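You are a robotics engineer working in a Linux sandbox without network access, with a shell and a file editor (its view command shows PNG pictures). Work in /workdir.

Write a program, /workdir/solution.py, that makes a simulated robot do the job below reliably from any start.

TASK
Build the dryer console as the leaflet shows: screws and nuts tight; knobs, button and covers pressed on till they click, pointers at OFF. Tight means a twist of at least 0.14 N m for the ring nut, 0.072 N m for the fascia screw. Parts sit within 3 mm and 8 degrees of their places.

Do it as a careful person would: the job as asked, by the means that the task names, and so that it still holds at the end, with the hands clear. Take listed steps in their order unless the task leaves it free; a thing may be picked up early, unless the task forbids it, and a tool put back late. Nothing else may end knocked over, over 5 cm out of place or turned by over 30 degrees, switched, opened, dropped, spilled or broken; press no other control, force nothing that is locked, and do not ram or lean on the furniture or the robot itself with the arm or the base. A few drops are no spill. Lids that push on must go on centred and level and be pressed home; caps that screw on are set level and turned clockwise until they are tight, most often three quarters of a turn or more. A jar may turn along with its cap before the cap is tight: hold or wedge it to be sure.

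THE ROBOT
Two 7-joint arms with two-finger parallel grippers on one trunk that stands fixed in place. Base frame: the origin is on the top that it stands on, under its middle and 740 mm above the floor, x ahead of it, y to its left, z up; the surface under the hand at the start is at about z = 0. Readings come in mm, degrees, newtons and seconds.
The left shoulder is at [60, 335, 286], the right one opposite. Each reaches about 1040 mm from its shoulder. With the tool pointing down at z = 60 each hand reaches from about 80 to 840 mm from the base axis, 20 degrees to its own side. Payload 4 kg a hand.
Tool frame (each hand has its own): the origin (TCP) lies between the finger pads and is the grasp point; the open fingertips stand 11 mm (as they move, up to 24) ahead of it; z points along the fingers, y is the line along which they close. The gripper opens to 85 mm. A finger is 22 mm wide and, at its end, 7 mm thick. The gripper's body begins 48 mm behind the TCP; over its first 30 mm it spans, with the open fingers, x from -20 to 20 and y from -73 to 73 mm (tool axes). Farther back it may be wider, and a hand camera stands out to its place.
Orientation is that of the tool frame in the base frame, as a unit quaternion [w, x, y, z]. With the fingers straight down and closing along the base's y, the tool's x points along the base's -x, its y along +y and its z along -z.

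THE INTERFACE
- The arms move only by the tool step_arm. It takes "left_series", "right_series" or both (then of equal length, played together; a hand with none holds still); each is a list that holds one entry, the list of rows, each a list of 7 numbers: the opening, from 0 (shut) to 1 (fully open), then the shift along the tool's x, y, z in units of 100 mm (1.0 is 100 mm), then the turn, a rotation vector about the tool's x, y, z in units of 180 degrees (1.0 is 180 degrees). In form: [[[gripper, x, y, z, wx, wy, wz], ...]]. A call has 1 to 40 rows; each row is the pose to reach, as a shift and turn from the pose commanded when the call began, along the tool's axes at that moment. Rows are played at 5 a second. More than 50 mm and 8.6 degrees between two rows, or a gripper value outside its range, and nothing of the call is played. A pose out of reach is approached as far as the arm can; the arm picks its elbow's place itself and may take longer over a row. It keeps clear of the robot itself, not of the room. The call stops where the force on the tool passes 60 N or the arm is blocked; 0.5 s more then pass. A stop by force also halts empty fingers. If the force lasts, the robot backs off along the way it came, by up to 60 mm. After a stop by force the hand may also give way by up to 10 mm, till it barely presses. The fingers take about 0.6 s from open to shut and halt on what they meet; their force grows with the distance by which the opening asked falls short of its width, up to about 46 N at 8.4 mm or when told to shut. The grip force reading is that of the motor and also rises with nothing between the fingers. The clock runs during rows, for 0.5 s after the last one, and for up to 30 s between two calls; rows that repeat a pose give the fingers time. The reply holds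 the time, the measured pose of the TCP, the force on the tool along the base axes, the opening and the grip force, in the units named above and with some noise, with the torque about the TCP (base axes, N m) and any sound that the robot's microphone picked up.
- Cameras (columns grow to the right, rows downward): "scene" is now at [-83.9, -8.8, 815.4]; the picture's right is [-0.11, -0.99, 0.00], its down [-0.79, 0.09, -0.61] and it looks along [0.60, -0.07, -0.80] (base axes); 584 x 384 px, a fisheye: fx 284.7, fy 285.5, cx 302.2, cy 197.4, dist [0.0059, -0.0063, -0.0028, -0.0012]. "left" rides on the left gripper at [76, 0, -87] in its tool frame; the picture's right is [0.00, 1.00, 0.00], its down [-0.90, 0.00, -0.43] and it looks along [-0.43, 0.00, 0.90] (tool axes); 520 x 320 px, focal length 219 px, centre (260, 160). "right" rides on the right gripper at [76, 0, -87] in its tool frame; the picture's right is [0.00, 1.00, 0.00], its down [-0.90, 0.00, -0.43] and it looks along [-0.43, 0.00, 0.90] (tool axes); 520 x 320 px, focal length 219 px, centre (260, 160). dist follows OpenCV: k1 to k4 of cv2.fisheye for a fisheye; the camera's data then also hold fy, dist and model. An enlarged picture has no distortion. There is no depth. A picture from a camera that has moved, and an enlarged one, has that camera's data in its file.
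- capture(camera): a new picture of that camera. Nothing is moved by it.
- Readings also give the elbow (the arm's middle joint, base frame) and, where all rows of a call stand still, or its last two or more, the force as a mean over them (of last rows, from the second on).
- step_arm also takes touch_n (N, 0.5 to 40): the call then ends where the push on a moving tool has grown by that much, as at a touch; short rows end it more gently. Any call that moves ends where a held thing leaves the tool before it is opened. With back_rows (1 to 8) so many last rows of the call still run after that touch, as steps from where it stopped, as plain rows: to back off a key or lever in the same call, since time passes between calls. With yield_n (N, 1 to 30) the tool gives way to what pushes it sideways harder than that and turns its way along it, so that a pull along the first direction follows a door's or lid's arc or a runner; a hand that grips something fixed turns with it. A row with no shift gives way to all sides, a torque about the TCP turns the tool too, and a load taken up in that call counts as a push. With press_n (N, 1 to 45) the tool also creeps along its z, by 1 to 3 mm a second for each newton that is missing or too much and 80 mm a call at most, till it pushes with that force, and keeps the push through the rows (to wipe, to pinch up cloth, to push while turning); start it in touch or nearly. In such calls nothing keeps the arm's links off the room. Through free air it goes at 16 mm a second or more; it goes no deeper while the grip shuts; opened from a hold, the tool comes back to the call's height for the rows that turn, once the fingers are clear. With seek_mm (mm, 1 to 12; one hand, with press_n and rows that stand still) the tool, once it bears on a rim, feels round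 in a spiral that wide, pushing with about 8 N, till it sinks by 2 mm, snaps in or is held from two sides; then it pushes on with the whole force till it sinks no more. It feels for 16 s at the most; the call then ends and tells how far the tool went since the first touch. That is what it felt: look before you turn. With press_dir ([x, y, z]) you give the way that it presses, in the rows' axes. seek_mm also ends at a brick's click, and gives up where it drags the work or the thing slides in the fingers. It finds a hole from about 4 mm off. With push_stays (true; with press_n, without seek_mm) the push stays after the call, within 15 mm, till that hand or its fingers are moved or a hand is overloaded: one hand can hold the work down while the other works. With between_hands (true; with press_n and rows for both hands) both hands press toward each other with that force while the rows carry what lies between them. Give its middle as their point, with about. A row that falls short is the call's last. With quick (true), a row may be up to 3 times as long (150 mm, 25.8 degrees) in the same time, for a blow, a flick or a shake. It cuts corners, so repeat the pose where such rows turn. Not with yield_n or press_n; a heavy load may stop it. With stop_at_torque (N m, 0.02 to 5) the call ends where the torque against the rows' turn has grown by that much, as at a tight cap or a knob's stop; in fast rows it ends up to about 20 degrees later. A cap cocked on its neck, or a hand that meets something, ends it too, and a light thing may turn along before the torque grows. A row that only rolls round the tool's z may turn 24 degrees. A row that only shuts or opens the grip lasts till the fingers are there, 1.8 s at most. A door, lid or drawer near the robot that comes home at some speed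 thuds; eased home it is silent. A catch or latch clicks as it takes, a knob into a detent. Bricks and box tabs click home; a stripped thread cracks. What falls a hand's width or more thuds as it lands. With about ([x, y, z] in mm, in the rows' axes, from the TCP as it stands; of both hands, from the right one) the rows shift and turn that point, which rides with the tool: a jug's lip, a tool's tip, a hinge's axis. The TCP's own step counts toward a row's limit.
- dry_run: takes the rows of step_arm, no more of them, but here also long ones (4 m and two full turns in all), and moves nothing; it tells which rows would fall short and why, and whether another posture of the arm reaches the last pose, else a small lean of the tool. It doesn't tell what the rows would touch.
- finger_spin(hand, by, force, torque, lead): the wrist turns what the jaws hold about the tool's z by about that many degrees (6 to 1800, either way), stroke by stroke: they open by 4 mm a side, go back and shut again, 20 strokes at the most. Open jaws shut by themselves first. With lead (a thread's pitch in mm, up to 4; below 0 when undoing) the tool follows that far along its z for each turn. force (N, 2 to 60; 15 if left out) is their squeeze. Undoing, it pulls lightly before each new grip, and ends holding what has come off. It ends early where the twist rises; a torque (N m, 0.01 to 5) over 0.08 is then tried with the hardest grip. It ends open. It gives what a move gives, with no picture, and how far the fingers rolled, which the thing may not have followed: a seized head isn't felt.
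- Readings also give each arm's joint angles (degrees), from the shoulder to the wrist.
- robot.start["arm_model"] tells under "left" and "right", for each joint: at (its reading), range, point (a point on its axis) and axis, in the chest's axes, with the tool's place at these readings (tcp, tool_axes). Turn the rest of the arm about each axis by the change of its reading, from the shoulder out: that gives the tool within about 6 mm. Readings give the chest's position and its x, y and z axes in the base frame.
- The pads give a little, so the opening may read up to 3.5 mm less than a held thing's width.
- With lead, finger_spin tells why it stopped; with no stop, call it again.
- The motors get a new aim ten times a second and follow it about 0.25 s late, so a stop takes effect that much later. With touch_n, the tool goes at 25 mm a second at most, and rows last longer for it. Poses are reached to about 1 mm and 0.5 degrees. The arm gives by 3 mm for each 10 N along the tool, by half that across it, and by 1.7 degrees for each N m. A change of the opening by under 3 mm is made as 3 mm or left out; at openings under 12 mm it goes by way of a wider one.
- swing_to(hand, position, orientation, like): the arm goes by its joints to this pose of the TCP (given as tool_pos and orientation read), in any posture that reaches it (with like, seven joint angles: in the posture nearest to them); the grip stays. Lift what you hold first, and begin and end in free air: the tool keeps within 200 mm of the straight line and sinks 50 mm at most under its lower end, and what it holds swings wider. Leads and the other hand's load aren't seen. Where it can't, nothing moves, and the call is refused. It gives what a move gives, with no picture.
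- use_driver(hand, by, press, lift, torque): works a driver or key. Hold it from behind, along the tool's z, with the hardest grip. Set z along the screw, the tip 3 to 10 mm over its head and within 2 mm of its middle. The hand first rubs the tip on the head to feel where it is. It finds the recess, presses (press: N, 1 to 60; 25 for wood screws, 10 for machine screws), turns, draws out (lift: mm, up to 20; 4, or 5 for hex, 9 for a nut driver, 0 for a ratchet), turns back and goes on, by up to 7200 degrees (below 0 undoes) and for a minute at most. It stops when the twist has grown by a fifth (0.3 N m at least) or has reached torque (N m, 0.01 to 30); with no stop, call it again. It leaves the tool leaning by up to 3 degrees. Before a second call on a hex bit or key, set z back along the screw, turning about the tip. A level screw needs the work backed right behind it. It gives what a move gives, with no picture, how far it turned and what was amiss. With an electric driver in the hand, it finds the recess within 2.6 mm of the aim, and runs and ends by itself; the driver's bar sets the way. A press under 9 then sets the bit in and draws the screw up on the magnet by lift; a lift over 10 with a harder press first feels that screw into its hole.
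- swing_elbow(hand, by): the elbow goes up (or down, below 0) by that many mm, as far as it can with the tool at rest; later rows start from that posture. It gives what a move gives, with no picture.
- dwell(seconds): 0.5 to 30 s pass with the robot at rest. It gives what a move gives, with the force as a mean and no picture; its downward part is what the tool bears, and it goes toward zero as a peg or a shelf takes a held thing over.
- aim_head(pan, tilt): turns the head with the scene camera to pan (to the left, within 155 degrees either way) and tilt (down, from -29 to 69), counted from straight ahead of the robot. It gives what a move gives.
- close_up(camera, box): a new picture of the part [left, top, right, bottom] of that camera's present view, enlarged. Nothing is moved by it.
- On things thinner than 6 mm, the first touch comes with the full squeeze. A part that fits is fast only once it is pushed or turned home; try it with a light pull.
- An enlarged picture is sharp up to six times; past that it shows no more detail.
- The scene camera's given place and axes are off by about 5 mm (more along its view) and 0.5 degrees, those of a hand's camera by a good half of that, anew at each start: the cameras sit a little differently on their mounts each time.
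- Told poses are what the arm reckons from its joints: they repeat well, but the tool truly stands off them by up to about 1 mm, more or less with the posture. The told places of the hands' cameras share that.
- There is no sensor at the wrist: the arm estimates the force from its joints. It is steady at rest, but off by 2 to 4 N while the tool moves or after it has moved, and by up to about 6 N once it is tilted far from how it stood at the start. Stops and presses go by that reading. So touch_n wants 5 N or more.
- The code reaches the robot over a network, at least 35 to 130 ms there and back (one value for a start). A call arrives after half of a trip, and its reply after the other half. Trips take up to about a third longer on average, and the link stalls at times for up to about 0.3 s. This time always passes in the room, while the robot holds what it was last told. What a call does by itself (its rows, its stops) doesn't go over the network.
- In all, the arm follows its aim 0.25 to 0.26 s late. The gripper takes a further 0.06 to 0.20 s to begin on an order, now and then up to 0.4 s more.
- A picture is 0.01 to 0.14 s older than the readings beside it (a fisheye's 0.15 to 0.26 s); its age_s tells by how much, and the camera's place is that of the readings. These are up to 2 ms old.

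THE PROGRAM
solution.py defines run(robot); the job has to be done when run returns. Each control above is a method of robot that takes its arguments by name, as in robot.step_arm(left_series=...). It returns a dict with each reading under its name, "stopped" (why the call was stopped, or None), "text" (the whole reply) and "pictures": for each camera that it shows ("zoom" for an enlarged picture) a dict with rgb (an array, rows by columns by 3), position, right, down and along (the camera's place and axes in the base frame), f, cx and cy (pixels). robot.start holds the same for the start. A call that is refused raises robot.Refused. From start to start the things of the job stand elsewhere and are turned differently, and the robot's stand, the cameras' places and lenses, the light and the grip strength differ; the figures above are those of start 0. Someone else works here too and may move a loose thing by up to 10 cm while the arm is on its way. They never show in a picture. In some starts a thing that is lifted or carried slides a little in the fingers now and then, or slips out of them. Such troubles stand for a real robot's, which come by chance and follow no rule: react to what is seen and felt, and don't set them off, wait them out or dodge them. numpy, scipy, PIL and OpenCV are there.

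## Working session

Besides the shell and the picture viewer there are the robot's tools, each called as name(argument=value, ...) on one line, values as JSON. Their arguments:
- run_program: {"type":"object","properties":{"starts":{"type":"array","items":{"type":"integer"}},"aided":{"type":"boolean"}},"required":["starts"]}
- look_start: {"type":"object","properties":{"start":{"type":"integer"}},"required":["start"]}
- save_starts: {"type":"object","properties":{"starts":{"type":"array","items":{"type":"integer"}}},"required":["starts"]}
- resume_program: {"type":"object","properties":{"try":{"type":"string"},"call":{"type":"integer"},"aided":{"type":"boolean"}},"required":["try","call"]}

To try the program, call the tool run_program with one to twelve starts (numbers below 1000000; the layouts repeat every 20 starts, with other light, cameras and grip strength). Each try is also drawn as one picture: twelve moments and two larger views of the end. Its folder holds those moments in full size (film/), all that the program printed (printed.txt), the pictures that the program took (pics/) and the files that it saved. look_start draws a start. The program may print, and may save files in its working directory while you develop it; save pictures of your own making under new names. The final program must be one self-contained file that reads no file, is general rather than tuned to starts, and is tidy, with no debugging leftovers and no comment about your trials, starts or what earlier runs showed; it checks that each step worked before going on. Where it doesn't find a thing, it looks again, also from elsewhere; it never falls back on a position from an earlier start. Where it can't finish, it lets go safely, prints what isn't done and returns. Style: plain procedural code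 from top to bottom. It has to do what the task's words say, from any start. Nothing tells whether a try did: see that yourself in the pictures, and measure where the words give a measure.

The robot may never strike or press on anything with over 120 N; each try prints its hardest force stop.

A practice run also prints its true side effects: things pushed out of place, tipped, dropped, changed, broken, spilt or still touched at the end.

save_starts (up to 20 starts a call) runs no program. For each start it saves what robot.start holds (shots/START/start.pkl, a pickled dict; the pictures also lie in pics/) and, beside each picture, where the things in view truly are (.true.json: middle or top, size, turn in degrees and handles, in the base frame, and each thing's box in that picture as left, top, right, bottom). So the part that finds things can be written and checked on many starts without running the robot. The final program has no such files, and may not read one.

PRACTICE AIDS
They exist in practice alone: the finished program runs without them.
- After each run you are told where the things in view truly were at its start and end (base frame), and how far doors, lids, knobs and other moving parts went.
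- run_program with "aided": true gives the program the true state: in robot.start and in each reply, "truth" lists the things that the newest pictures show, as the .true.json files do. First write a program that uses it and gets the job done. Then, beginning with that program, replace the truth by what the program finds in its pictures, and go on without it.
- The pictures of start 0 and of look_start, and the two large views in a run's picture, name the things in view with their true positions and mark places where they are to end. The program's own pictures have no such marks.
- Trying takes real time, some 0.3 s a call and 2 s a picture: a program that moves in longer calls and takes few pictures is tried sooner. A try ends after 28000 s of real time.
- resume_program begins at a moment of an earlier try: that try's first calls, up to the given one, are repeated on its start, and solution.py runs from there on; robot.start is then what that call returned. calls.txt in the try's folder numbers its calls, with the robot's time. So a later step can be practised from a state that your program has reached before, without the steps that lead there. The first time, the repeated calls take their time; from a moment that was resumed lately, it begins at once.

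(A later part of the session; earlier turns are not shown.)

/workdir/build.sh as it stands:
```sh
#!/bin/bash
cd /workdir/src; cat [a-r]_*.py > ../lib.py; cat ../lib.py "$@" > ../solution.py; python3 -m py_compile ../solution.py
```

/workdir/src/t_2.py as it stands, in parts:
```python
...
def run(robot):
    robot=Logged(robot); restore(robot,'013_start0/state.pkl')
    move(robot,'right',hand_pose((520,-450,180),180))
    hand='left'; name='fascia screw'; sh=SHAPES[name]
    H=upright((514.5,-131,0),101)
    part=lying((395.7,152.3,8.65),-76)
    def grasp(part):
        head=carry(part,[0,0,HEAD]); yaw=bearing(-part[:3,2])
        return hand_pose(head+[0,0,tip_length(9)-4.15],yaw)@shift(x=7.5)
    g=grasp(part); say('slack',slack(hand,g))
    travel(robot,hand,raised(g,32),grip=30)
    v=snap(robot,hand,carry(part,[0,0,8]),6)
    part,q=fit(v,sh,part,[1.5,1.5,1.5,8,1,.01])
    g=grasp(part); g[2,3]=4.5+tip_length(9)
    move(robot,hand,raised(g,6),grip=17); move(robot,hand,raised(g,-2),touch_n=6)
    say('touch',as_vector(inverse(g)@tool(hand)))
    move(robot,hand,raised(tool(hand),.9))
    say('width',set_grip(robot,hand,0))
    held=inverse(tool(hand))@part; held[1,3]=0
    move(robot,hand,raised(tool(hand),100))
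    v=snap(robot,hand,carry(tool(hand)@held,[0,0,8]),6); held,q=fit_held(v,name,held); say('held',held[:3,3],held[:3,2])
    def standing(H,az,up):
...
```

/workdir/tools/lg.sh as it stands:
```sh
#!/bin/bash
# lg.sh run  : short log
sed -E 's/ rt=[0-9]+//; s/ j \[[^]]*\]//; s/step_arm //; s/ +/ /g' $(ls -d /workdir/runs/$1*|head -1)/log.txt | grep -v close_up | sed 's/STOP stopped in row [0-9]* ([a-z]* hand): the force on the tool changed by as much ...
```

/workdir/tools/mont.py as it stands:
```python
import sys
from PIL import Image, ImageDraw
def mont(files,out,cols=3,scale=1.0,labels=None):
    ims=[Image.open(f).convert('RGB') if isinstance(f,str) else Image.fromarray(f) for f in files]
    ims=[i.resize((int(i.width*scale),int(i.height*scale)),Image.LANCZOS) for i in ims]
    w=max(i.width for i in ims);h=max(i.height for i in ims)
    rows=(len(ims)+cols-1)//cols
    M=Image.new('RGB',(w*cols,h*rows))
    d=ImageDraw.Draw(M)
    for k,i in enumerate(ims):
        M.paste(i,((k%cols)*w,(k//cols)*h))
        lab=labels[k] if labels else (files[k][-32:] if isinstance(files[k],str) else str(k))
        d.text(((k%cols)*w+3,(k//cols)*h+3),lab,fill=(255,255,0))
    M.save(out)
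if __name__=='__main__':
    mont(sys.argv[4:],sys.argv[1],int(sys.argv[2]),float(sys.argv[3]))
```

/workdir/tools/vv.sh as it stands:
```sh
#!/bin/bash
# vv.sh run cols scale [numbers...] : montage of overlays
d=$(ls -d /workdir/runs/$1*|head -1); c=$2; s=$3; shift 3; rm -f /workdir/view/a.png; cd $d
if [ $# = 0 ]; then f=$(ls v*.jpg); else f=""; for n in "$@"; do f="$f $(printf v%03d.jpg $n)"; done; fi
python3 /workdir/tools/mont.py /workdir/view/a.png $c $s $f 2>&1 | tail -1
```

```bash
cd /workdir && tools/lg.sh 018 300; grep -o " j \[[^]]*\]" runs/018*/log.txt | tail -9 | tr '\n' ' '; tools/vv.sh 018 4 .9; tail -2 runs/018*/calls.txt
```

```text
1 t=167.7 r 11 [519.5, -451.6, 178.6] F [0.3, -1.8, 0.2] w 85.1 0.2 
slack 9.0996742729929
2 t=171.6 l 17 [393.0, 159.6, 60.6] F [-1.4, 0.5, 1.8] w 29.7 0.1 
 fit v001 fascia screw q=0.56 pose [399.11 140.86 6.92 -47.87 -64.94 -62.32] d [ 1.21 0.54 0.21 2.51 0.14 -0. ]
4 t=173.1 l 1 [396.2, 159.5, 36.6] F [0.5, 2.4, 7.7] w 16.8 0.0 
5 t=174.1 l 1 {'touch_n': 6} [396.0, 159.5, 36.7] F [1.9, 0.8, 3.4] w 16.8 0.0 TOUCH
touch [-0.58 2.34 -7.82 -0.07 -0.09 -0.25]
6 t=174.9 l 1 [394.9, 159.7, 37.2] F [1.0, 0.7, -0.5] w 16.8 0.1 
7 t=176.1 l 1 [394.9, 159.8, 38.4] F [0.0, 1.0, 0.6] w 0.0 37.2 
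width 0.0
8 t=177.2 l 3 [395.0, 159.8, 138.3] F [-0.4, -0.5, -0.3] w 0.0 36.7 
 fit v002 fascia screw q=0.00 pose [401.17 141.08 106.78 -47.87 -65.02 -62.29] d [ 0. 0. -0. -0. -0. -0.]
held [-19.29 0. 31.51] [ 0.97 0.01 -0.25]
-130 2.7886291456200922 [490.74 96.78 64.45 50.23 -57.97 48.77]
-120 -1.8185016937886473 [487.07 99.38 64.45 60.23 -65.56 37.97]
-110 -7.460076246150919 [483. 101.3 64.45 70.23 -71.16 26.01]
-100 -14.570549686240781 [478.66 102.49 64.45 80.23 -74.59 13.25]
-90 -23.41655413398601 [474.19 102.91 64.45 90.23 -75.76 0.1 ]
-80 -26.126818377334814 [469.7 102.54 64.45 100.23 -74.63 -13.06]
-70 -14.972789889816482 [465.35 101.4 64.45 110.23 -71.23 -25.82]
10 t=181.7 l 19 [455.5, 119.7, 142.8] F [-1.3, 1.2, 1.0] w 0.0 37.1 
11 t=186.1 l 19 [484.3, 101.2, 147.5] F [-3.1, 1.9, 0.1] w 0.0 36.9 
12 t=187.0 l 2 [482.9, 100.5, 75.3] F [-1.6, 1.3, 3.3] w 0.0 37.3 
 fit v003 fascia screw q=0.00 pose [473.67 76.76 48.96 -0.2 0.28 67.79] d [ 0. 0. 0. -0. -0. 0.]
held [-19.29 -0. 31.51] [ 0.97 0.01 -0.25]
 fit v003 fascia q=0.82 pose [ 515.14 -129.96 32.67 0.03 0.03 101.24] d [ 0.9 -0.83 -0.33 0.04 -0.01 0.24]
14 t=188.1 l 1 [483.8, 102.0, 67.6] F [-1.9, 3.1, 3.4] w 0.0 36.7 
 fit v004 fascia screw q=0.00 pose [474.36 78.7 40.88 0.27 -0.11 67.76] d [ 0. -0. 0. -0. 0. -0.]
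held [-19.29 0. 31.51] [ 0.97 0.01 -0.25]
 fit v004 fascia q=0.79 pose [ 515.22 -130.94 32.74 0.16 0.1 101.27] d [-0.98 0.11 0.07 0.12 -0.05 0.03]
16 t=189.0 l 1 [483.6, 100.6, 67.7] F [-1.4, 2.6, 1.2] w 0.0 36.9 
17 t=189.9 l 1 {'touch_n': 6} [484.0, 101.2, 57.1] F [-2.1, 3.0, 1.3] w 0.0 36.7 
tip [212.34 -0.31 30.74]
 fit v005 fascia screw q=0.00 pose [474.37 77.57 30.39 0.13 0.21 67.48] d [ 0. 0. 0. 0. 0. -0.]
19 t=191.2 l 2 [483.9, 101.2, 57.0] F [-2.2, 3.1, 1.1] w 24.1 0.0 
 fit v006 fascia screw q=0.12 pose [473.41 77.57 28.85 -3.93 5.42 101.19] d [ 0.66 0.26 -4.1 1.33 5.72 0.01]
21 t=192.3 l 2 [483.6, 101.1, 127.3] F [-0.5, 1.7, 1.2] w 24.1 0.0 
22 t=198.1 l 26 [474.0, 76.8, 99.7] F [-0.1, 0.5, 1.3] w 24.1 0.0 
 fit v007 fascia screw q=0.16 pose [474.53 76.75 28.16 6.17 1.38 101.18] d [-0.36 -0.68 -4.79 4.2 -3.35 0.01]
 j [1, 36, -41, 99, 28, 56, -12]  j [-39, 96, -84, 84, 18, 66, 90]  j [-39, 102, -80, 82, 21, 65, 96]  j [-39, 102, -80, 81, 22, 66, 96]  j [-38, 103, -80, 81, 22, 66, 96]  j [-38, 103, -80, 80, 22, 66, 97]  j [-38, 103, -80, 80, 22, 66, 97]  j [-39, 98, -84, 84, 19, 66, 91]  j [17, 39, -22, 95, 18, 49, -57] 140 198.1 s step_arm
141 198.2 s close_up
```

View /workdir/view/a.png

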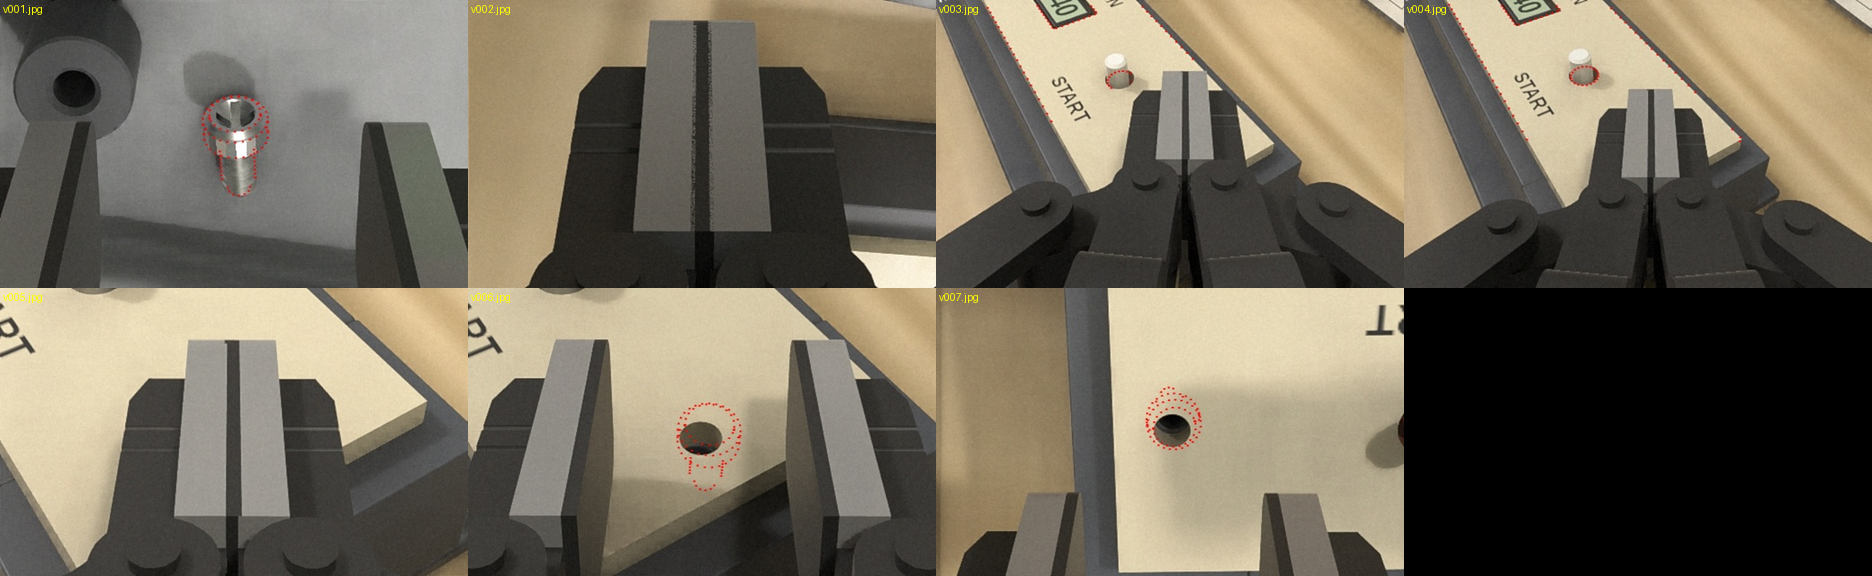

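```bash
cd /workdir && sed -i 's/part=lying((395.7,152.3,8.65),-76)/part=lying((299.5,198.4,4.65),-21)/; s/g\[2,3\]=4.5+tip_length(9)/g[2,3]=.5+tip_length(9)/; s/^    for az in range.*$//; s/az=-112/az=-100/' src/t_2.py && ./build.sh z_dev.py t_2.py
```

```text
(no output)
```

resume_program(try="013_start0", call=118)

```text
start 0: the program ran to its end; ended at 198 s after 23 calls; force stops 0; side effects: none; picture: runs/019_start0/film.png
truly, at the start (base frame, mm): console housing middle [508.0, -134.0, 17.0], turned 99.0 degrees; timer switch middle [632.0, -508.0, 32.0], turned 96.0 degrees; heat switch middle [560.0, -515.0, 32.0], turned 96.0 degrees; signal switch middle [704.0, -500.0, 32.0], turned 96.0 degrees; buzzer middle [697.0, -415.0, 17.0], turned 96.0 degrees; time display middle [623.0, -423.0, 21.0], turned 96.0 degrees; start switch middle [554.0, -431.0, 26.0], turned 96.0 degrees; console fascia middle [673.0, -126.0, 19.0], turned 93.0 degrees; ring nut middle [628.0, 233.0, 8.0], turned 95.0 degrees; control knob middle [632.0, 177.0, 17.0], turned 95.0 degrees; ring nut middle [562.0, 228.0, 8.0], turned 95.0 degrees; control knob middle [566.0, 171.0, 17.0], turned 95.0 degrees; ring nut middle [496.0, 223.0, 8.0], turned 95.0 degrees; control knob middle [501.0, 166.0, 17.0], turned 95.0 degrees; start button middle [412.0, 203.0, 11.0], turned 38.0 degrees; fascia screw middle [304.0, 197.0, 4.0], turned -21.0 degrees
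truly, at the end (base frame, mm): console housing middle [513.0, -131.0, 17.0], turned 101.0 degrees; timer switch middle [539.0, -284.0, 33.0], turned 101.0 degrees; heat switch middle [526.0, -212.0, 33.0], turned 101.0 degrees; time display middle [490.0, -26.0, 22.0], turned 101.0 degrees; start switch middle [482.0, 34.0, 27.0], turned 101.0 degrees; console fascia middle [514.0, -131.0, 36.0], turned 101.0 degrees; ring nut middle [628.0, 233.0, 8.0], turned 95.0 degrees; control knob middle [632.0, 177.0, 17.0], turned 95.0 degrees; ring nut middle [562.0, 228.0, 8.0], turned 95.0 degrees; control knob middle [566.0, 171.0, 17.0], turned 95.0 degrees; ring nut middle [496.0, 223.0, 8.0], turned 95.0 degrees; control knob middle [501.0, 166.0, 17.0], turned 95.0 degrees; start button middle [412.0, 203.0, 11.0], turned 38.0 degrees; fascia screw middle [474.0, 77.0, 39.0], turned 81.0 degrees; end cover middle [475.0, -522.0, 15.0], turned 96.0 degrees; fascia screw middle [397.0, 148.0, 8.0], turned -73.0 degrees
```

```bash
cd /workdir && tools/lg.sh 019 300; grep -o " j \[[^]]*\]" runs/019*/log.txt | tail -16 | tr '\n' ' '; tools/vv.sh 019 4 .9; tail -2 runs/019*/calls.txt
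```

```text
1 t=167.7 r 11 [519.6, -451.0, 178.2] F [0.2, -1.3, 0.8] w 85.1 0.2 
slack -21.059295824025412
2 t=172.2 l 20 [345.7, 234.5, 153.8] F [-0.6, 1.0, -1.0] w 29.7 0.1 
3 t=174.8 l 9 [292.8, 201.1, 56.7] F [-1.9, 0.8, 2.4] w 29.7 0.1 
 fit v001 fascia screw q=0.69 pose [310.69 194.39 3.04 -13.84 -75.05 -17.77] d [1.31 0.27 0.28 0.08 0.06 0. ]
5 t=176.2 l 1 [292.9, 201.3, 31.1] F [0.0, 1.0, 0.8] w 16.8 0.1 
6 t=177.4 l 1 {'touch_n': 6} [293.3, 201.6, 24.4] F [0.0, 0.0, 2.8] w 16.8 0.1 TOUCH
touch [-0.52 0.53 0.48 -0.25 -0.07 -0.07]
7 t=178.2 l 1 [293.3, 201.4, 25.5] F [-1.7, 1.1, 0.2] w 16.8 0.1 
8 t=179.4 l 1 [293.3, 201.4, 25.5] F [-1.7, 1.2, 0.3] w 8.7 46.4 
width 8.7
9 t=180.5 l 3 [293.1, 201.8, 125.4] F [0.0, 1.5, -1.5] w 8.7 46.3 
 fit v002 fascia screw q=0.66 pose [310.68 195.19 103.01 -13.96 -75.68 -17.64] d [-0.07 -0.04 0.03 -0.08 -0.62 -0. ]
held [-18.67 -0.04 22.55] [ 0.97 0. -0.23]
11 t=185.8 l 23 [477.6, 94.9, 143.1] F [-1.6, 1.7, 0.4] w 8.7 46.0 
12 t=186.8 l 2 [476.9, 94.5, 73.1] F [-2.7, 1.2, 3.0] w 8.7 45.8 
 fit v003 fascia screw q=0.61 pose [473.23 77.05 49.44 -0.31 1.05 80.42] d [-0.41 -0.01 -0.01 -0.01 1.31 -0. ]
held [-18.58 -0.05 22.95] [ 0.97 0. -0.26]
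 fit v003 fascia q=0.85 pose [ 514.59 -131.33 32.99 -0.01 -0.03 101.23] d [-0.35 -0.03 -0.01 -0.02 -0.01 0.23]
14 t=187.7 l 1 [476.3, 94.2, 65.1] F [-1.5, 1.7, 2.3] w 8.7 46.1 
 fit v004 fascia screw q=0.57 pose [473.49 77.47 41.38 0.6 -0.97 79.87] d [ 0.32 -0.01 0.12 -0.03 -0.86 0. ]
held [-18.54 -0.06 22.61] [ 0.97 0. -0.24]
 fit v004 fascia q=0.67 pose [ 515.18 -131.42 33.15 -0.05 -0.07 101.24] d [-0.2 -0.56 0.16 -0.05 0. 0.01]
16 t=188.6 l 1 [477.0, 93.2, 64.9] F [-1.4, 2.0, 2.4] w 8.7 45.8 
17 t=189.6 l 1 {'touch_n': 6} [476.7, 93.6, 55.8] F [-1.3, 0.7, 7.2] w 8.7 45.3 
tip [211.89 0.29 32.23]
 fit v005 fascia screw q=0.70 pose [473.91 77.36 32.8 -0.5 0.88 80.34] d [ 0.83 -0.03 0.26 -0.01 0.73 0. ]
19 t=191.3 l 2 [476.7, 93.6, 55.8] F [-1.1, 0.9, 3.2] w 23.5 0.0 
 fit v006 fascia screw q=0.71 pose [474. 76.71 32.19 -1.64 0.87 101.23] d [ 0.16 -0.19 -0.98 -0.25 1.6 -0. ]
21 t=192.4 l 2 [476.6, 94.0, 124.4] F [-0.5, 2.5, -0.5] w 23.5 0.0 
22 t=197.8 l 24 [474.3, 76.1, 100.6] F [-0.3, 1.3, 0.9] w 23.5 0.2 
 fit v007 fascia screw q=0.70 pose [473.75 76.54 33.74 -0.84 0.08 101.24] d [ 0.04 0.09 0.57 -0.34 0.62 -0. ]
 j [-22, 30, -10, 92, 6, 59, 10]  j [-28, 21, -59, 126, 28, 44, 100]  j [-9, 36, -52, 138, 60, 32, 109]  j [-3, 39, -44, 139, 69, 29, 100]  j [-2, 40, -43, 139, 72, 28, 98]  j [-2, 40, -43, 139, 72, 28, 98]  j [-2, 40, -43, 139, 72, 28, 98]  j [-24, 30, -70, 132, 42, 45, 125]  j [-45, 88, -71, 99, 0, 45, 104]  j [-44, 94, -67, 96, 4, 44, 108]  j [-43, 94, -66, 95, 5, 44, 108]  j [-44, 95, -67, 95, 4, 44, 108]  j [-44, 96, -66, 95, 5, 44, 109]  j [-44, 96, -66, 95, 5, 44, 109]  j [-44, 89, -70, 98, 2, 44, 104]  j [32, 37, 1, 95, -1, 48, -41] 140 197.8 s step_arm
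141 197.8 s close_up
```

View /workdir/view/a.png

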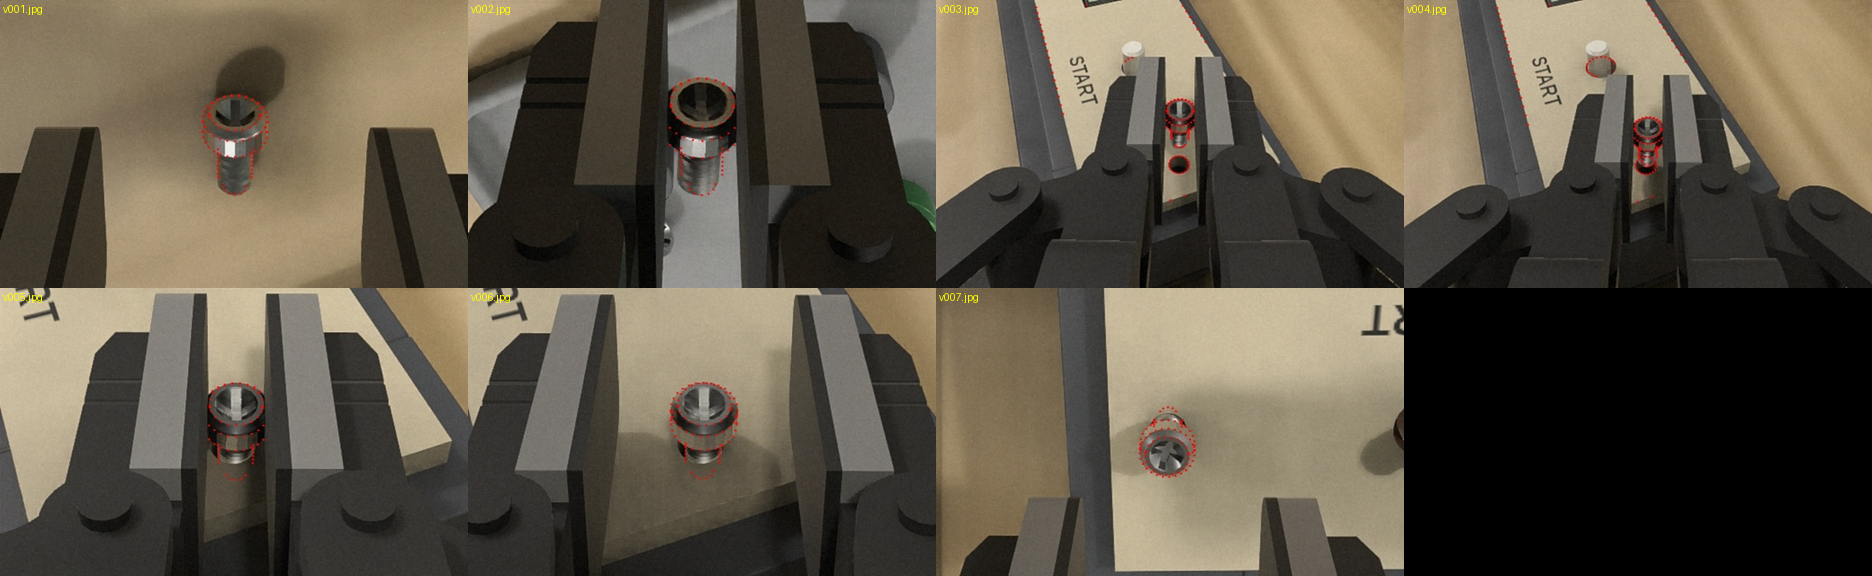

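```bash
cd /workdir; ls; cat build.sh; wc -l src/*
```

```text
__pycache__
build.sh
lib.py
pics
runs
shots
solution.py
src
start0
tools
view
#!/bin/bash
cd /workdir/src; cat [a-r]_*.py > ../lib.py; cat ../lib.py "$@" > ../solution.py; python3 -m py_compile ../solution.py
   83 src/a_geom.py
  145 src/b_shapes.py
   96 src/c_motion.py
  243 src/d_vision.py
  106 src/e_search.py
   43 src/g_handle.py
   49 src/t_1.py
   49 src/t_2.py
   22 src/t_survey.py
   58 src/z_dev.py
  894 total
```

```bash
cd /workdir; cat src/a_geom.py src/b_shapes.py src/c_motion.py
```

```text
"""Builds the dryer console as its leaflet shows.

Lengths are in mm, angles in degrees, forces in N. A pose is a 4 x 4 matrix. Every part has its origin
in the middle of its foot; its x runs along the console toward the start button, its y toward OFF.
"""
import cv2
import numpy as np
from scipy.spatial.transform import Rotation

HANDS = ("left", "right")
SHOULDER = {"left": np.array([60., 335., 286.]), "right": np.array([60., -335., 286.])}
UPPER_ARM, FOREARM, WRIST_TO_TCP = 420.8, 314.4, 309.5
DOWN = np.diag([-1., 1., -1., 1.])

READINGS = {}   # the newest readings of the robot
GRIP = {}       # the opening last asked of each hand
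MOUNT = {}      # each hand camera's pose in its tool frame: as told, and as measured
PLACE = {}      # where each thing was last seen
RANDOM = np.random.default_rng(0)


class Trouble(Exception):
    """A step could not be done."""


# ---------------------------------------------------------------- poses

def shift(x=0., y=0., z=0.):
    pose = np.eye(4)
    pose[:3, 3] = x, y, z
    return pose


def turn(x=0., y=0., z=0.):
    pose = np.eye(4)
    pose[:3, :3] = Rotation.from_rotvec([x, y, z], degrees=True).as_matrix()
    return pose


def inverse(pose):
    return np.linalg.inv(pose)


def carry(pose, points):
    return np.asarray(points, float) @ pose[:3, :3].T + pose[:3, 3]


def as_vector(pose):
    return np.r_[pose[:3, 3], Rotation.from_matrix(pose[:3, :3]).as_rotvec(degrees=True)]


def as_pose(vector):
    return shift(*vector[:3]) @ turn(*vector[3:])


def wrap(angle, period=360.):
    return (angle + period / 2) % period - period / 2


def bearing(vector):
    return np.degrees(np.arctan2(vector[1], vector[0]))


def yaw_of(pose):
    return bearing(pose[:3, 0])


def tilt_of(pose):
    return np.degrees(np.arccos(np.clip(pose[2, 2], -1, 1)))


def upright(point, yaw):
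    return shift(*point) @ turn(z=yaw)


def apart(a, b):
    return np.linalg.norm(a[:2, 3] - b[:2, 3])


def raised(pose, by):
    return shift(z=by) @ pose


# ---------------------------------------------------------------- shapes
# An edge is a row of points with their directions. Blocks and drums hide what lies behind them.

def line(a, b, step=2.5, margin=1.2):
    a, b = np.array(a, float), np.array(b, float)
    length = np.linalg.norm(b - a)
    along = np.linspace(margin, length - margin, max(2, int(length / step)))
    return np.c_[a + np.outer(along, b - a) / length, np.tile((b - a) / length, (len(along), 1))]


def frame(hx, hy, z, x=0., y=0., step=2.5, margin=1.2):
    corners = [(x - hx, y - hy, z), (x + hx, y - hy, z), (x + hx, y + hy, z), (x - hx, y + hy, z)]
    return np.vstack([line(corners[i - 1], corners[i], step, margin) for i in range(4)])


def ring(r, z, x=0., y=0., step=2.):
    a = np.linspace(0, 2 * np.pi, max(12, int(2 * np.pi * r / step)), endpoint=False)
    return np.c_[x + r * np.cos(a), y + r * np.sin(a), z + 0 * a, -np.sin(a), np.cos(a), 0 * a]


def cage(hx, hy, z0, z1):
    posts = [line((x, y, z0), (x, y, z1), 4.) for x in (-hx, hx) for y in (-hy, hy)]
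    return np.vstack([frame(hx, hy, z0, step=4.), frame(hx, hy, z1)] + posts)


def make_shape(edges, blocks=(), drums=(), face=0., period=360., size=20., colour=None, dabs=(), tilt=.3):
    """face: height of the edges that it is searched by; period: the turn after which they look the same;
    dabs: points that have its colour; tilt: how far it may lean where it lies."""
    play = [1.5, 1.5, 1. + tilt / 2, tilt, tilt, min(60 / size, 3.) if period else .01]
    return dict(edges=np.vstack(edges), blocks=list(blocks), drums=list(drums), face=face, period=period,
                size=size, colour=colour, dabs=np.array(dabs, float).reshape(-1, 3), play=play)


def dabs_round(r, z):
    return ring(r, z, step=9.)[:, :3]


def tip_length(width):
    """How far the fingertips stand ahead of the TCP at this opening."""
    return np.sqrt(57.15 ** 2 - (width / 2 - 5.9) ** 2) - 32.75


def gripper_blocks(width):
    half, tip = width / 2, tip_length(width)
    blocks = [(-38, 38, -42, 42, -160, -62), (-20, 20, -74, 74, -80, -46)]
    for x, inner, outer, back, front in ((11.8, half - .3, half + 7.3, tip - 40, tip),
                                         (11.8, half + 5, half + 17, tip - 45, tip - 8),
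                                         (16, half, half + 28, tip - 70, tip - 35),
                                         (20.5, min(half, 6 + half / 2), half + 24, -62, tip - 48)):
        blocks += [(-x, x, inner, outer, back, front), (-x, x, -outer, -inner, back, front)]
    return blocks


def finger_shape(width):
    """The outline that the two fingertips show to the hand's camera, in the tool frame."""
    tip, edges = tip_length(width), []
    for side in (-1, 1):
        inner, outer = side * width / 2, side * (width / 2 + 6.5)
        edges += [line((10.27, inner, tip - 2.4), (10.27, outer, tip - 2.4), .3),
                  line((11, outer, tip - 4), (11, outer, tip - 14), .8),
                  line((6, inner, tip), (-6, inner, tip), 1.), line((-11, inner, tip - 4), (-11, inner, tip - 31), 1.5)]
        a = np.radians(np.linspace(100, 170, 6))
        edges.append(np.c_[5 * np.cos(a) - 6, inner + 0 * a, tip - 5 + 5 * np.sin(a), -np.sin(a), 0 * a, np.cos(a)])
    return make_shape(edges)


SEAT_X = {"timer switch": -155.2, "heat switch": -82., "signal switch": -8.8,
          "buzzer": 48.2, "time display": 108.1, "start switch": 168.1}
ROTARY = ("timer switch", "heat switch", "signal switch")
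TAB_Y = dict.fromkeys(ROTARY, 20.5) | {"time display": 17.5}
KEYED = (*TAB_Y, "housing", "fascia")
SCREW_X = (212., -212.)
WORK_AREA = np.array([(150., -850.), (850., 480.)])
TRAY_Z, FLOOR_Z, POCKET_Z, RIM_Z, FASCIA_Z, REST_Z = 4., 5., 13.5, 33., 38., 16.


def housing_shape():
    edges = [frame(229.8, 35.7, RIM_Z, step=4.), frame(198.2, 26.3, RIM_Z, step=4.)]
    edges += [line((-230, y, 3.8), (230, y, 3.8), 8.) for y in (-47.8, 47.8)]
    edges += [ring(2.78, RIM_Z, x, step=1.) for x in SCREW_X]
    edges += [ring(r, 13.4, SEAT_X["buzzer"], step=3.) for r in (11.34, 14.6)]
    pockets = [(name, 17.25, 17.25) for name in ROTARY] + [("time display", 22.3, 14.25), ("start switch", 11.3, 11.3)]
    for name, hx, hy in pockets:
        edges += [frame(hx + wall, hy + wall, z, SEAT_X[name], step=3., margin=2.) for wall, z in ((0, 13.2), (3.3, 13.4))]
    edges += [frame(13.15, 13.15, 3.9, SEAT_X[name], step=3.) for name in ROTARY]
    walls = [(-230, 230, 26.2, 35.8, 0, RIM_Z), (-230, 230, -35.8, -26.2, 0, RIM_Z),
             (198.1, 230, -35.8, 35.8, 0, RIM_Z), (-230, -198.1, -35.8, 35.8, 0, RIM_Z)]
    return make_shape(edges, walls, face=RIM_Z, period=180., size=235., colour="dark",
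                      dabs=[(x, y, RIM_Z) for x in range(-220, 221, 20) for y in (-31, 31)])


def fascia_shape():
    edges = [frame(222, 29, 5, step=4.), frame(18, 10, 5, SEAT_X["time display"]), ring(5, 5, SEAT_X["start switch"], step=1.5)]
    edges += [ring(6.7, 5, SEAT_X[name], step=1.5) for name in ROTARY] + [ring(3, 5, x, step=1.) for x in SCREW_X]
    return make_shape(edges, [(-222, 222, -29, 29, 0, 5)], face=5., period=180., size=225., colour="cream",
                      dabs=[(x, y, 5) for x in range(-210, 211, 20) for y in (-15, 15)])


def switch_shape(colour):
    edges = [cage(16.7, 16.7, .25, 27.9), ring(5.9, 42), ring(2.2, 56), frame(6.2, 3, 16.2, y=19.8)]
    return make_shape(edges, [(-16.9, 16.9, -16.9, 16.9, 0, 28), (-6.3, 6.3, 16, 23, 4, 16.3)],
                      [(0, 0, 6, 28, 42), (0, 0, 3, 43, 55.3)], 27.9, 90., 26., colour, dabs_round(13, 28))


def cover_shape():
    edges = [frame(17.65, 39.65, 22)] + [line((x, -36, 12), (x, 36, 12), 5.) for x in (-17.65, 17.65)]
    edges += [line((-17.65, y, 0), (17.65, y, 0), 4.) for y in (-39.65, 39.65)]
    edges += [line((x, y, 0), (x, y, 22), 4.) for x in (-17.65, 17.65) for y in (-39.65, 39.65)]
    blocks = [(-17.8, 17.8, -39.8, 39.8, 12, 22), (-17.8, 17.8, 36.7, 39.8, 0, 22), (-17.8, 17.8, -39.8, -36.7, 0, 22)]
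    return make_shape(edges, blocks, [], 22., 180., 45., "dark", [(x, y, 22) for x in (-10, 10) for y in range(-30, 31, 15)], 4.)


def tray_shape(hx, hy, z, posts=()):
    edges = [frame(hx - d, hy - d, z, step=6., margin=14.) for d in (0., 2.6)]
    edges += [ring(r, z, x, y) for x, y in posts for r in (7.75, 2.6)]
    rims = [(-hx, hx, y - 2, y + 2, 0, z) for y in (2 - hy, hy - 2)] + [(x - 2, x + 2, -hy, hy, 0, z) for x in (2 - hx, hx - 2)]
    return make_shape(edges, rims, [(x, y, 7.75, TRAY_Z, z) for x, y in posts], z, 180., 190.)


SHAPES = {
    "housing": housing_shape(),
    "fascia": fascia_shape(),
    "timer switch": switch_shape("white"),
    "heat switch": switch_shape("blue"),
    "signal switch": switch_shape("green"),
    "buzzer": make_shape([ring(10.95, .2), ring(10.95, 25), ring(2, 26)], [], [(0, 0, 11, 0, 25)],
                         25., 0., 12., "orange", dabs_round(7, 26)),
    "time display": make_shape([cage(21.8, 13.7, .25, 27.8), frame(16.05, 7.05, 33.1, step=1.5)],
                               [(-21.9, 21.9, -13.9, 13.9, 0, 27.9), (-17.4, 17.4, -9.2, 9.2, 28, 33), (-6.3, 6.3, 13, 20, 4, 16.3)],
                               [], 30.5, 180., 27., "dark", [(x, y, 28) for x in (-20, -10, 0, 10, 20) for y in (-11.5, 11.5)]),
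    "start switch": make_shape([cage(10.8, 10.8, .25, 27.8), ring(3.6, 43)], [(-10.9, 10.9, -10.9, 10.9, 0, 27.9)],
                               [(0, 0, 4, 28, 42.5)], 27.8, 90., 16., "red", dabs_round(8, 28)),
    "end cover": cover_shape(),
    "ring nut": make_shape([ring(10.6, 0), ring(10.6, 8.1), ring(6.8, 8.1)], [], [(0, 0, 10.6, 0, 8.1)],
                           8., 0., 12., "grey", dabs_round(8.7, 8)),
    "control knob": make_shape([ring(17.8, 0), ring(17.8, 7.9), ring(15.7, 23.7), ring(13.9, 25.9)], [],
                               [(0, 0, 17.8, 0, 7.9), (0, 0, 15.6, 7.9, 23.7), (0, 0, 13.9, 23.7, 25.9)],
                               24., 0., 19., "dark", dabs_round(10, 26)),
    "start button": make_shape([ring(10.9, 0), ring(10.9, 11.3), ring(9.4, 12.9)], [], [(0, 0, 10.9, 0, 11.3), (0, 0, 9.4, 11.3, 12.9)],
                               12., 0., 12., "green", dabs_round(6, 13)),
    "fascia screw": make_shape([ring(r, z, step=1.) for r, z in ((1.6, 0), (4.45, 10.7), (4.45, 13.7), (3.5, 14.8))], [],
                               [(0, 0, 2.4, 1.3, 10.7), (0, 0, 4.45, 10.7, 13.7), (0, 0, 3.5, 13.7, 14.8)], 14., 0., 10., "grey"),
    "knob tray": tray_shape(93, 163, 17.5, [(-7.3, 135.3), (-57, 135.3)]),
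    "switch tray": tray_shape(89, 164, 12.),
}
# ---------------------------------------------------------------- moving the arms

def note(reply):
    READINGS.update({key: value for key, value in reply.items() if key.startswith(HANDS)})
    return reply


def tool(hand):
    w, x, y, z = READINGS[hand + "_orientation"]
    pose = shift(*READINGS[hand + "_tool_pos"])
    pose[:3, :3] = Rotation.from_quat([x, y, z, w]).as_matrix()
    return pose


def opening(hand):
    return READINGS[hand + "_grip_width"]


def azimuth(hand, point):
    return bearing(np.asarray(point)[:2] - SHOULDER[hand][:2])


def hand_pose(point, yaw, lean=(0., 0.)):
    """Fingers down; at yaw 180 the camera is on the far side. lean is a level rotation vector."""
    return shift(*point) @ turn(*lean) @ turn(z=yaw) @ DOWN


def hand_terms(hand, pose):
    """Point, yaw and lean of a pose, the yaw counted so that no move passes the wrist's end stop."""
    axis = np.cross([0, 0, -1.], pose[:3, 2])
    lean = axis[:2] / max(np.linalg.norm(axis), 1e-9) * tilt_of(pose @ DOWN)
    yaw = yaw_of(turn(*-lean) @ pose @ DOWN)
    ahead = azimuth(hand, carry(pose, [0, 0, -WRIST_TO_TCP]))
    return np.r_[pose[:3, 3], ahead + (yaw - ahead) % 360, lean]


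def slack(hand, pose):
    """How far a pose lies within the arm's reach with the elbow up: the least margin, in mm or degrees."""
    span = carry(pose, [0, 0, -WRIST_TO_TCP]) - SHOULDER[hand]
    length = np.linalg.norm(span)
    margin = min(728 - length, length - 270)
    if margin < 0:
        return margin
    along = span / length
    up = np.array([0, 0, 1.]) - along[2] * along
    back = (length ** 2 + FOREARM ** 2 - UPPER_ARM ** 2) / (2 * length)
    forearm = (back * along - np.sqrt(FOREARM ** 2 - back ** 2) * up / np.linalg.norm(up)) / FOREARM
    bend = np.degrees(np.arccos(forearm @ pose[:3, 2]))
    outward = forearm - (forearm @ pose[:3, 2]) * pose[:3, 2]
    roll = np.degrees(np.arccos(np.clip(outward @ pose[:3, 0] / np.linalg.norm(outward), -1, 1)))
    return min(margin, 115 - bend, bend - 15, 150 - roll)


def play(robot, hand, poses, **options):
    """Plays poses that are given in the tool's present frame."""
    rows = [[GRIP[hand] / 85] + (as_vector(pose) / [100, 100, 100, 180, 180, 180]).tolist() for pose in poses]
    return note(robot.step_arm(**{hand + "_series": [rows]}, **options))


def move(robot, hand, *goals, grip=None, step=45., swing=8., rest=0, **options):
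    """Goes through the goals in straight lines, by at most step mm and swing degrees a row."""
    if grip is not None:
        GRIP[hand] = float(np.clip(grip, 0, 85))
    here, path = hand_terms(hand, tool(hand)), []
    for goal in goals:
        there = hand_terms(hand, goal)
        way = there - here
        count = int(max(np.linalg.norm(way[:3]) / step, (abs(way[3]) + np.linalg.norm(way[4:])) / swing)) + 1
        path += [here + way * (i + 1) / count for i in range(count)]
        here = there
    path += [here] * rest
    while True:
        start, count = hand_terms(hand, tool(hand)), 1
        while count < min(40, len(path)) and abs(path[count][3] - start[3]) < 150:
            count += 1
        back = inverse(tool(hand))
        reply = play(robot, hand, [back @ hand_pose(t[:3], t[3], t[4:]) for t in path[:count]], **options)
        path = path[count:]
        if not path or reply["stopped"] or "out of reach" in reply["text"]:
            return reply


def set_grip(robot, hand, width, rows=1):
    GRIP[hand] = float(np.clip(width, 0, 85))
    play(robot, hand, [np.eye(4)] * rows)
    return opening(hand)


def unfold(robot, hand, pose):
    """Brings the arm to a pose with its elbow up and its wrist in the middle of its range."""
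    sign = 1 if hand == "right" else -1
    like = [float(sign * azimuth(hand, pose[:3, 3])), 30., 0., 60., 0., 90., 0.]
    x, y, z, w = Rotation.from_matrix(pose[:3, :3]).as_quat().tolist()
    return note(robot.swing_to(hand=hand, position=pose[:3, 3].tolist(), orientation=[w, x, y, z], like=like))
```

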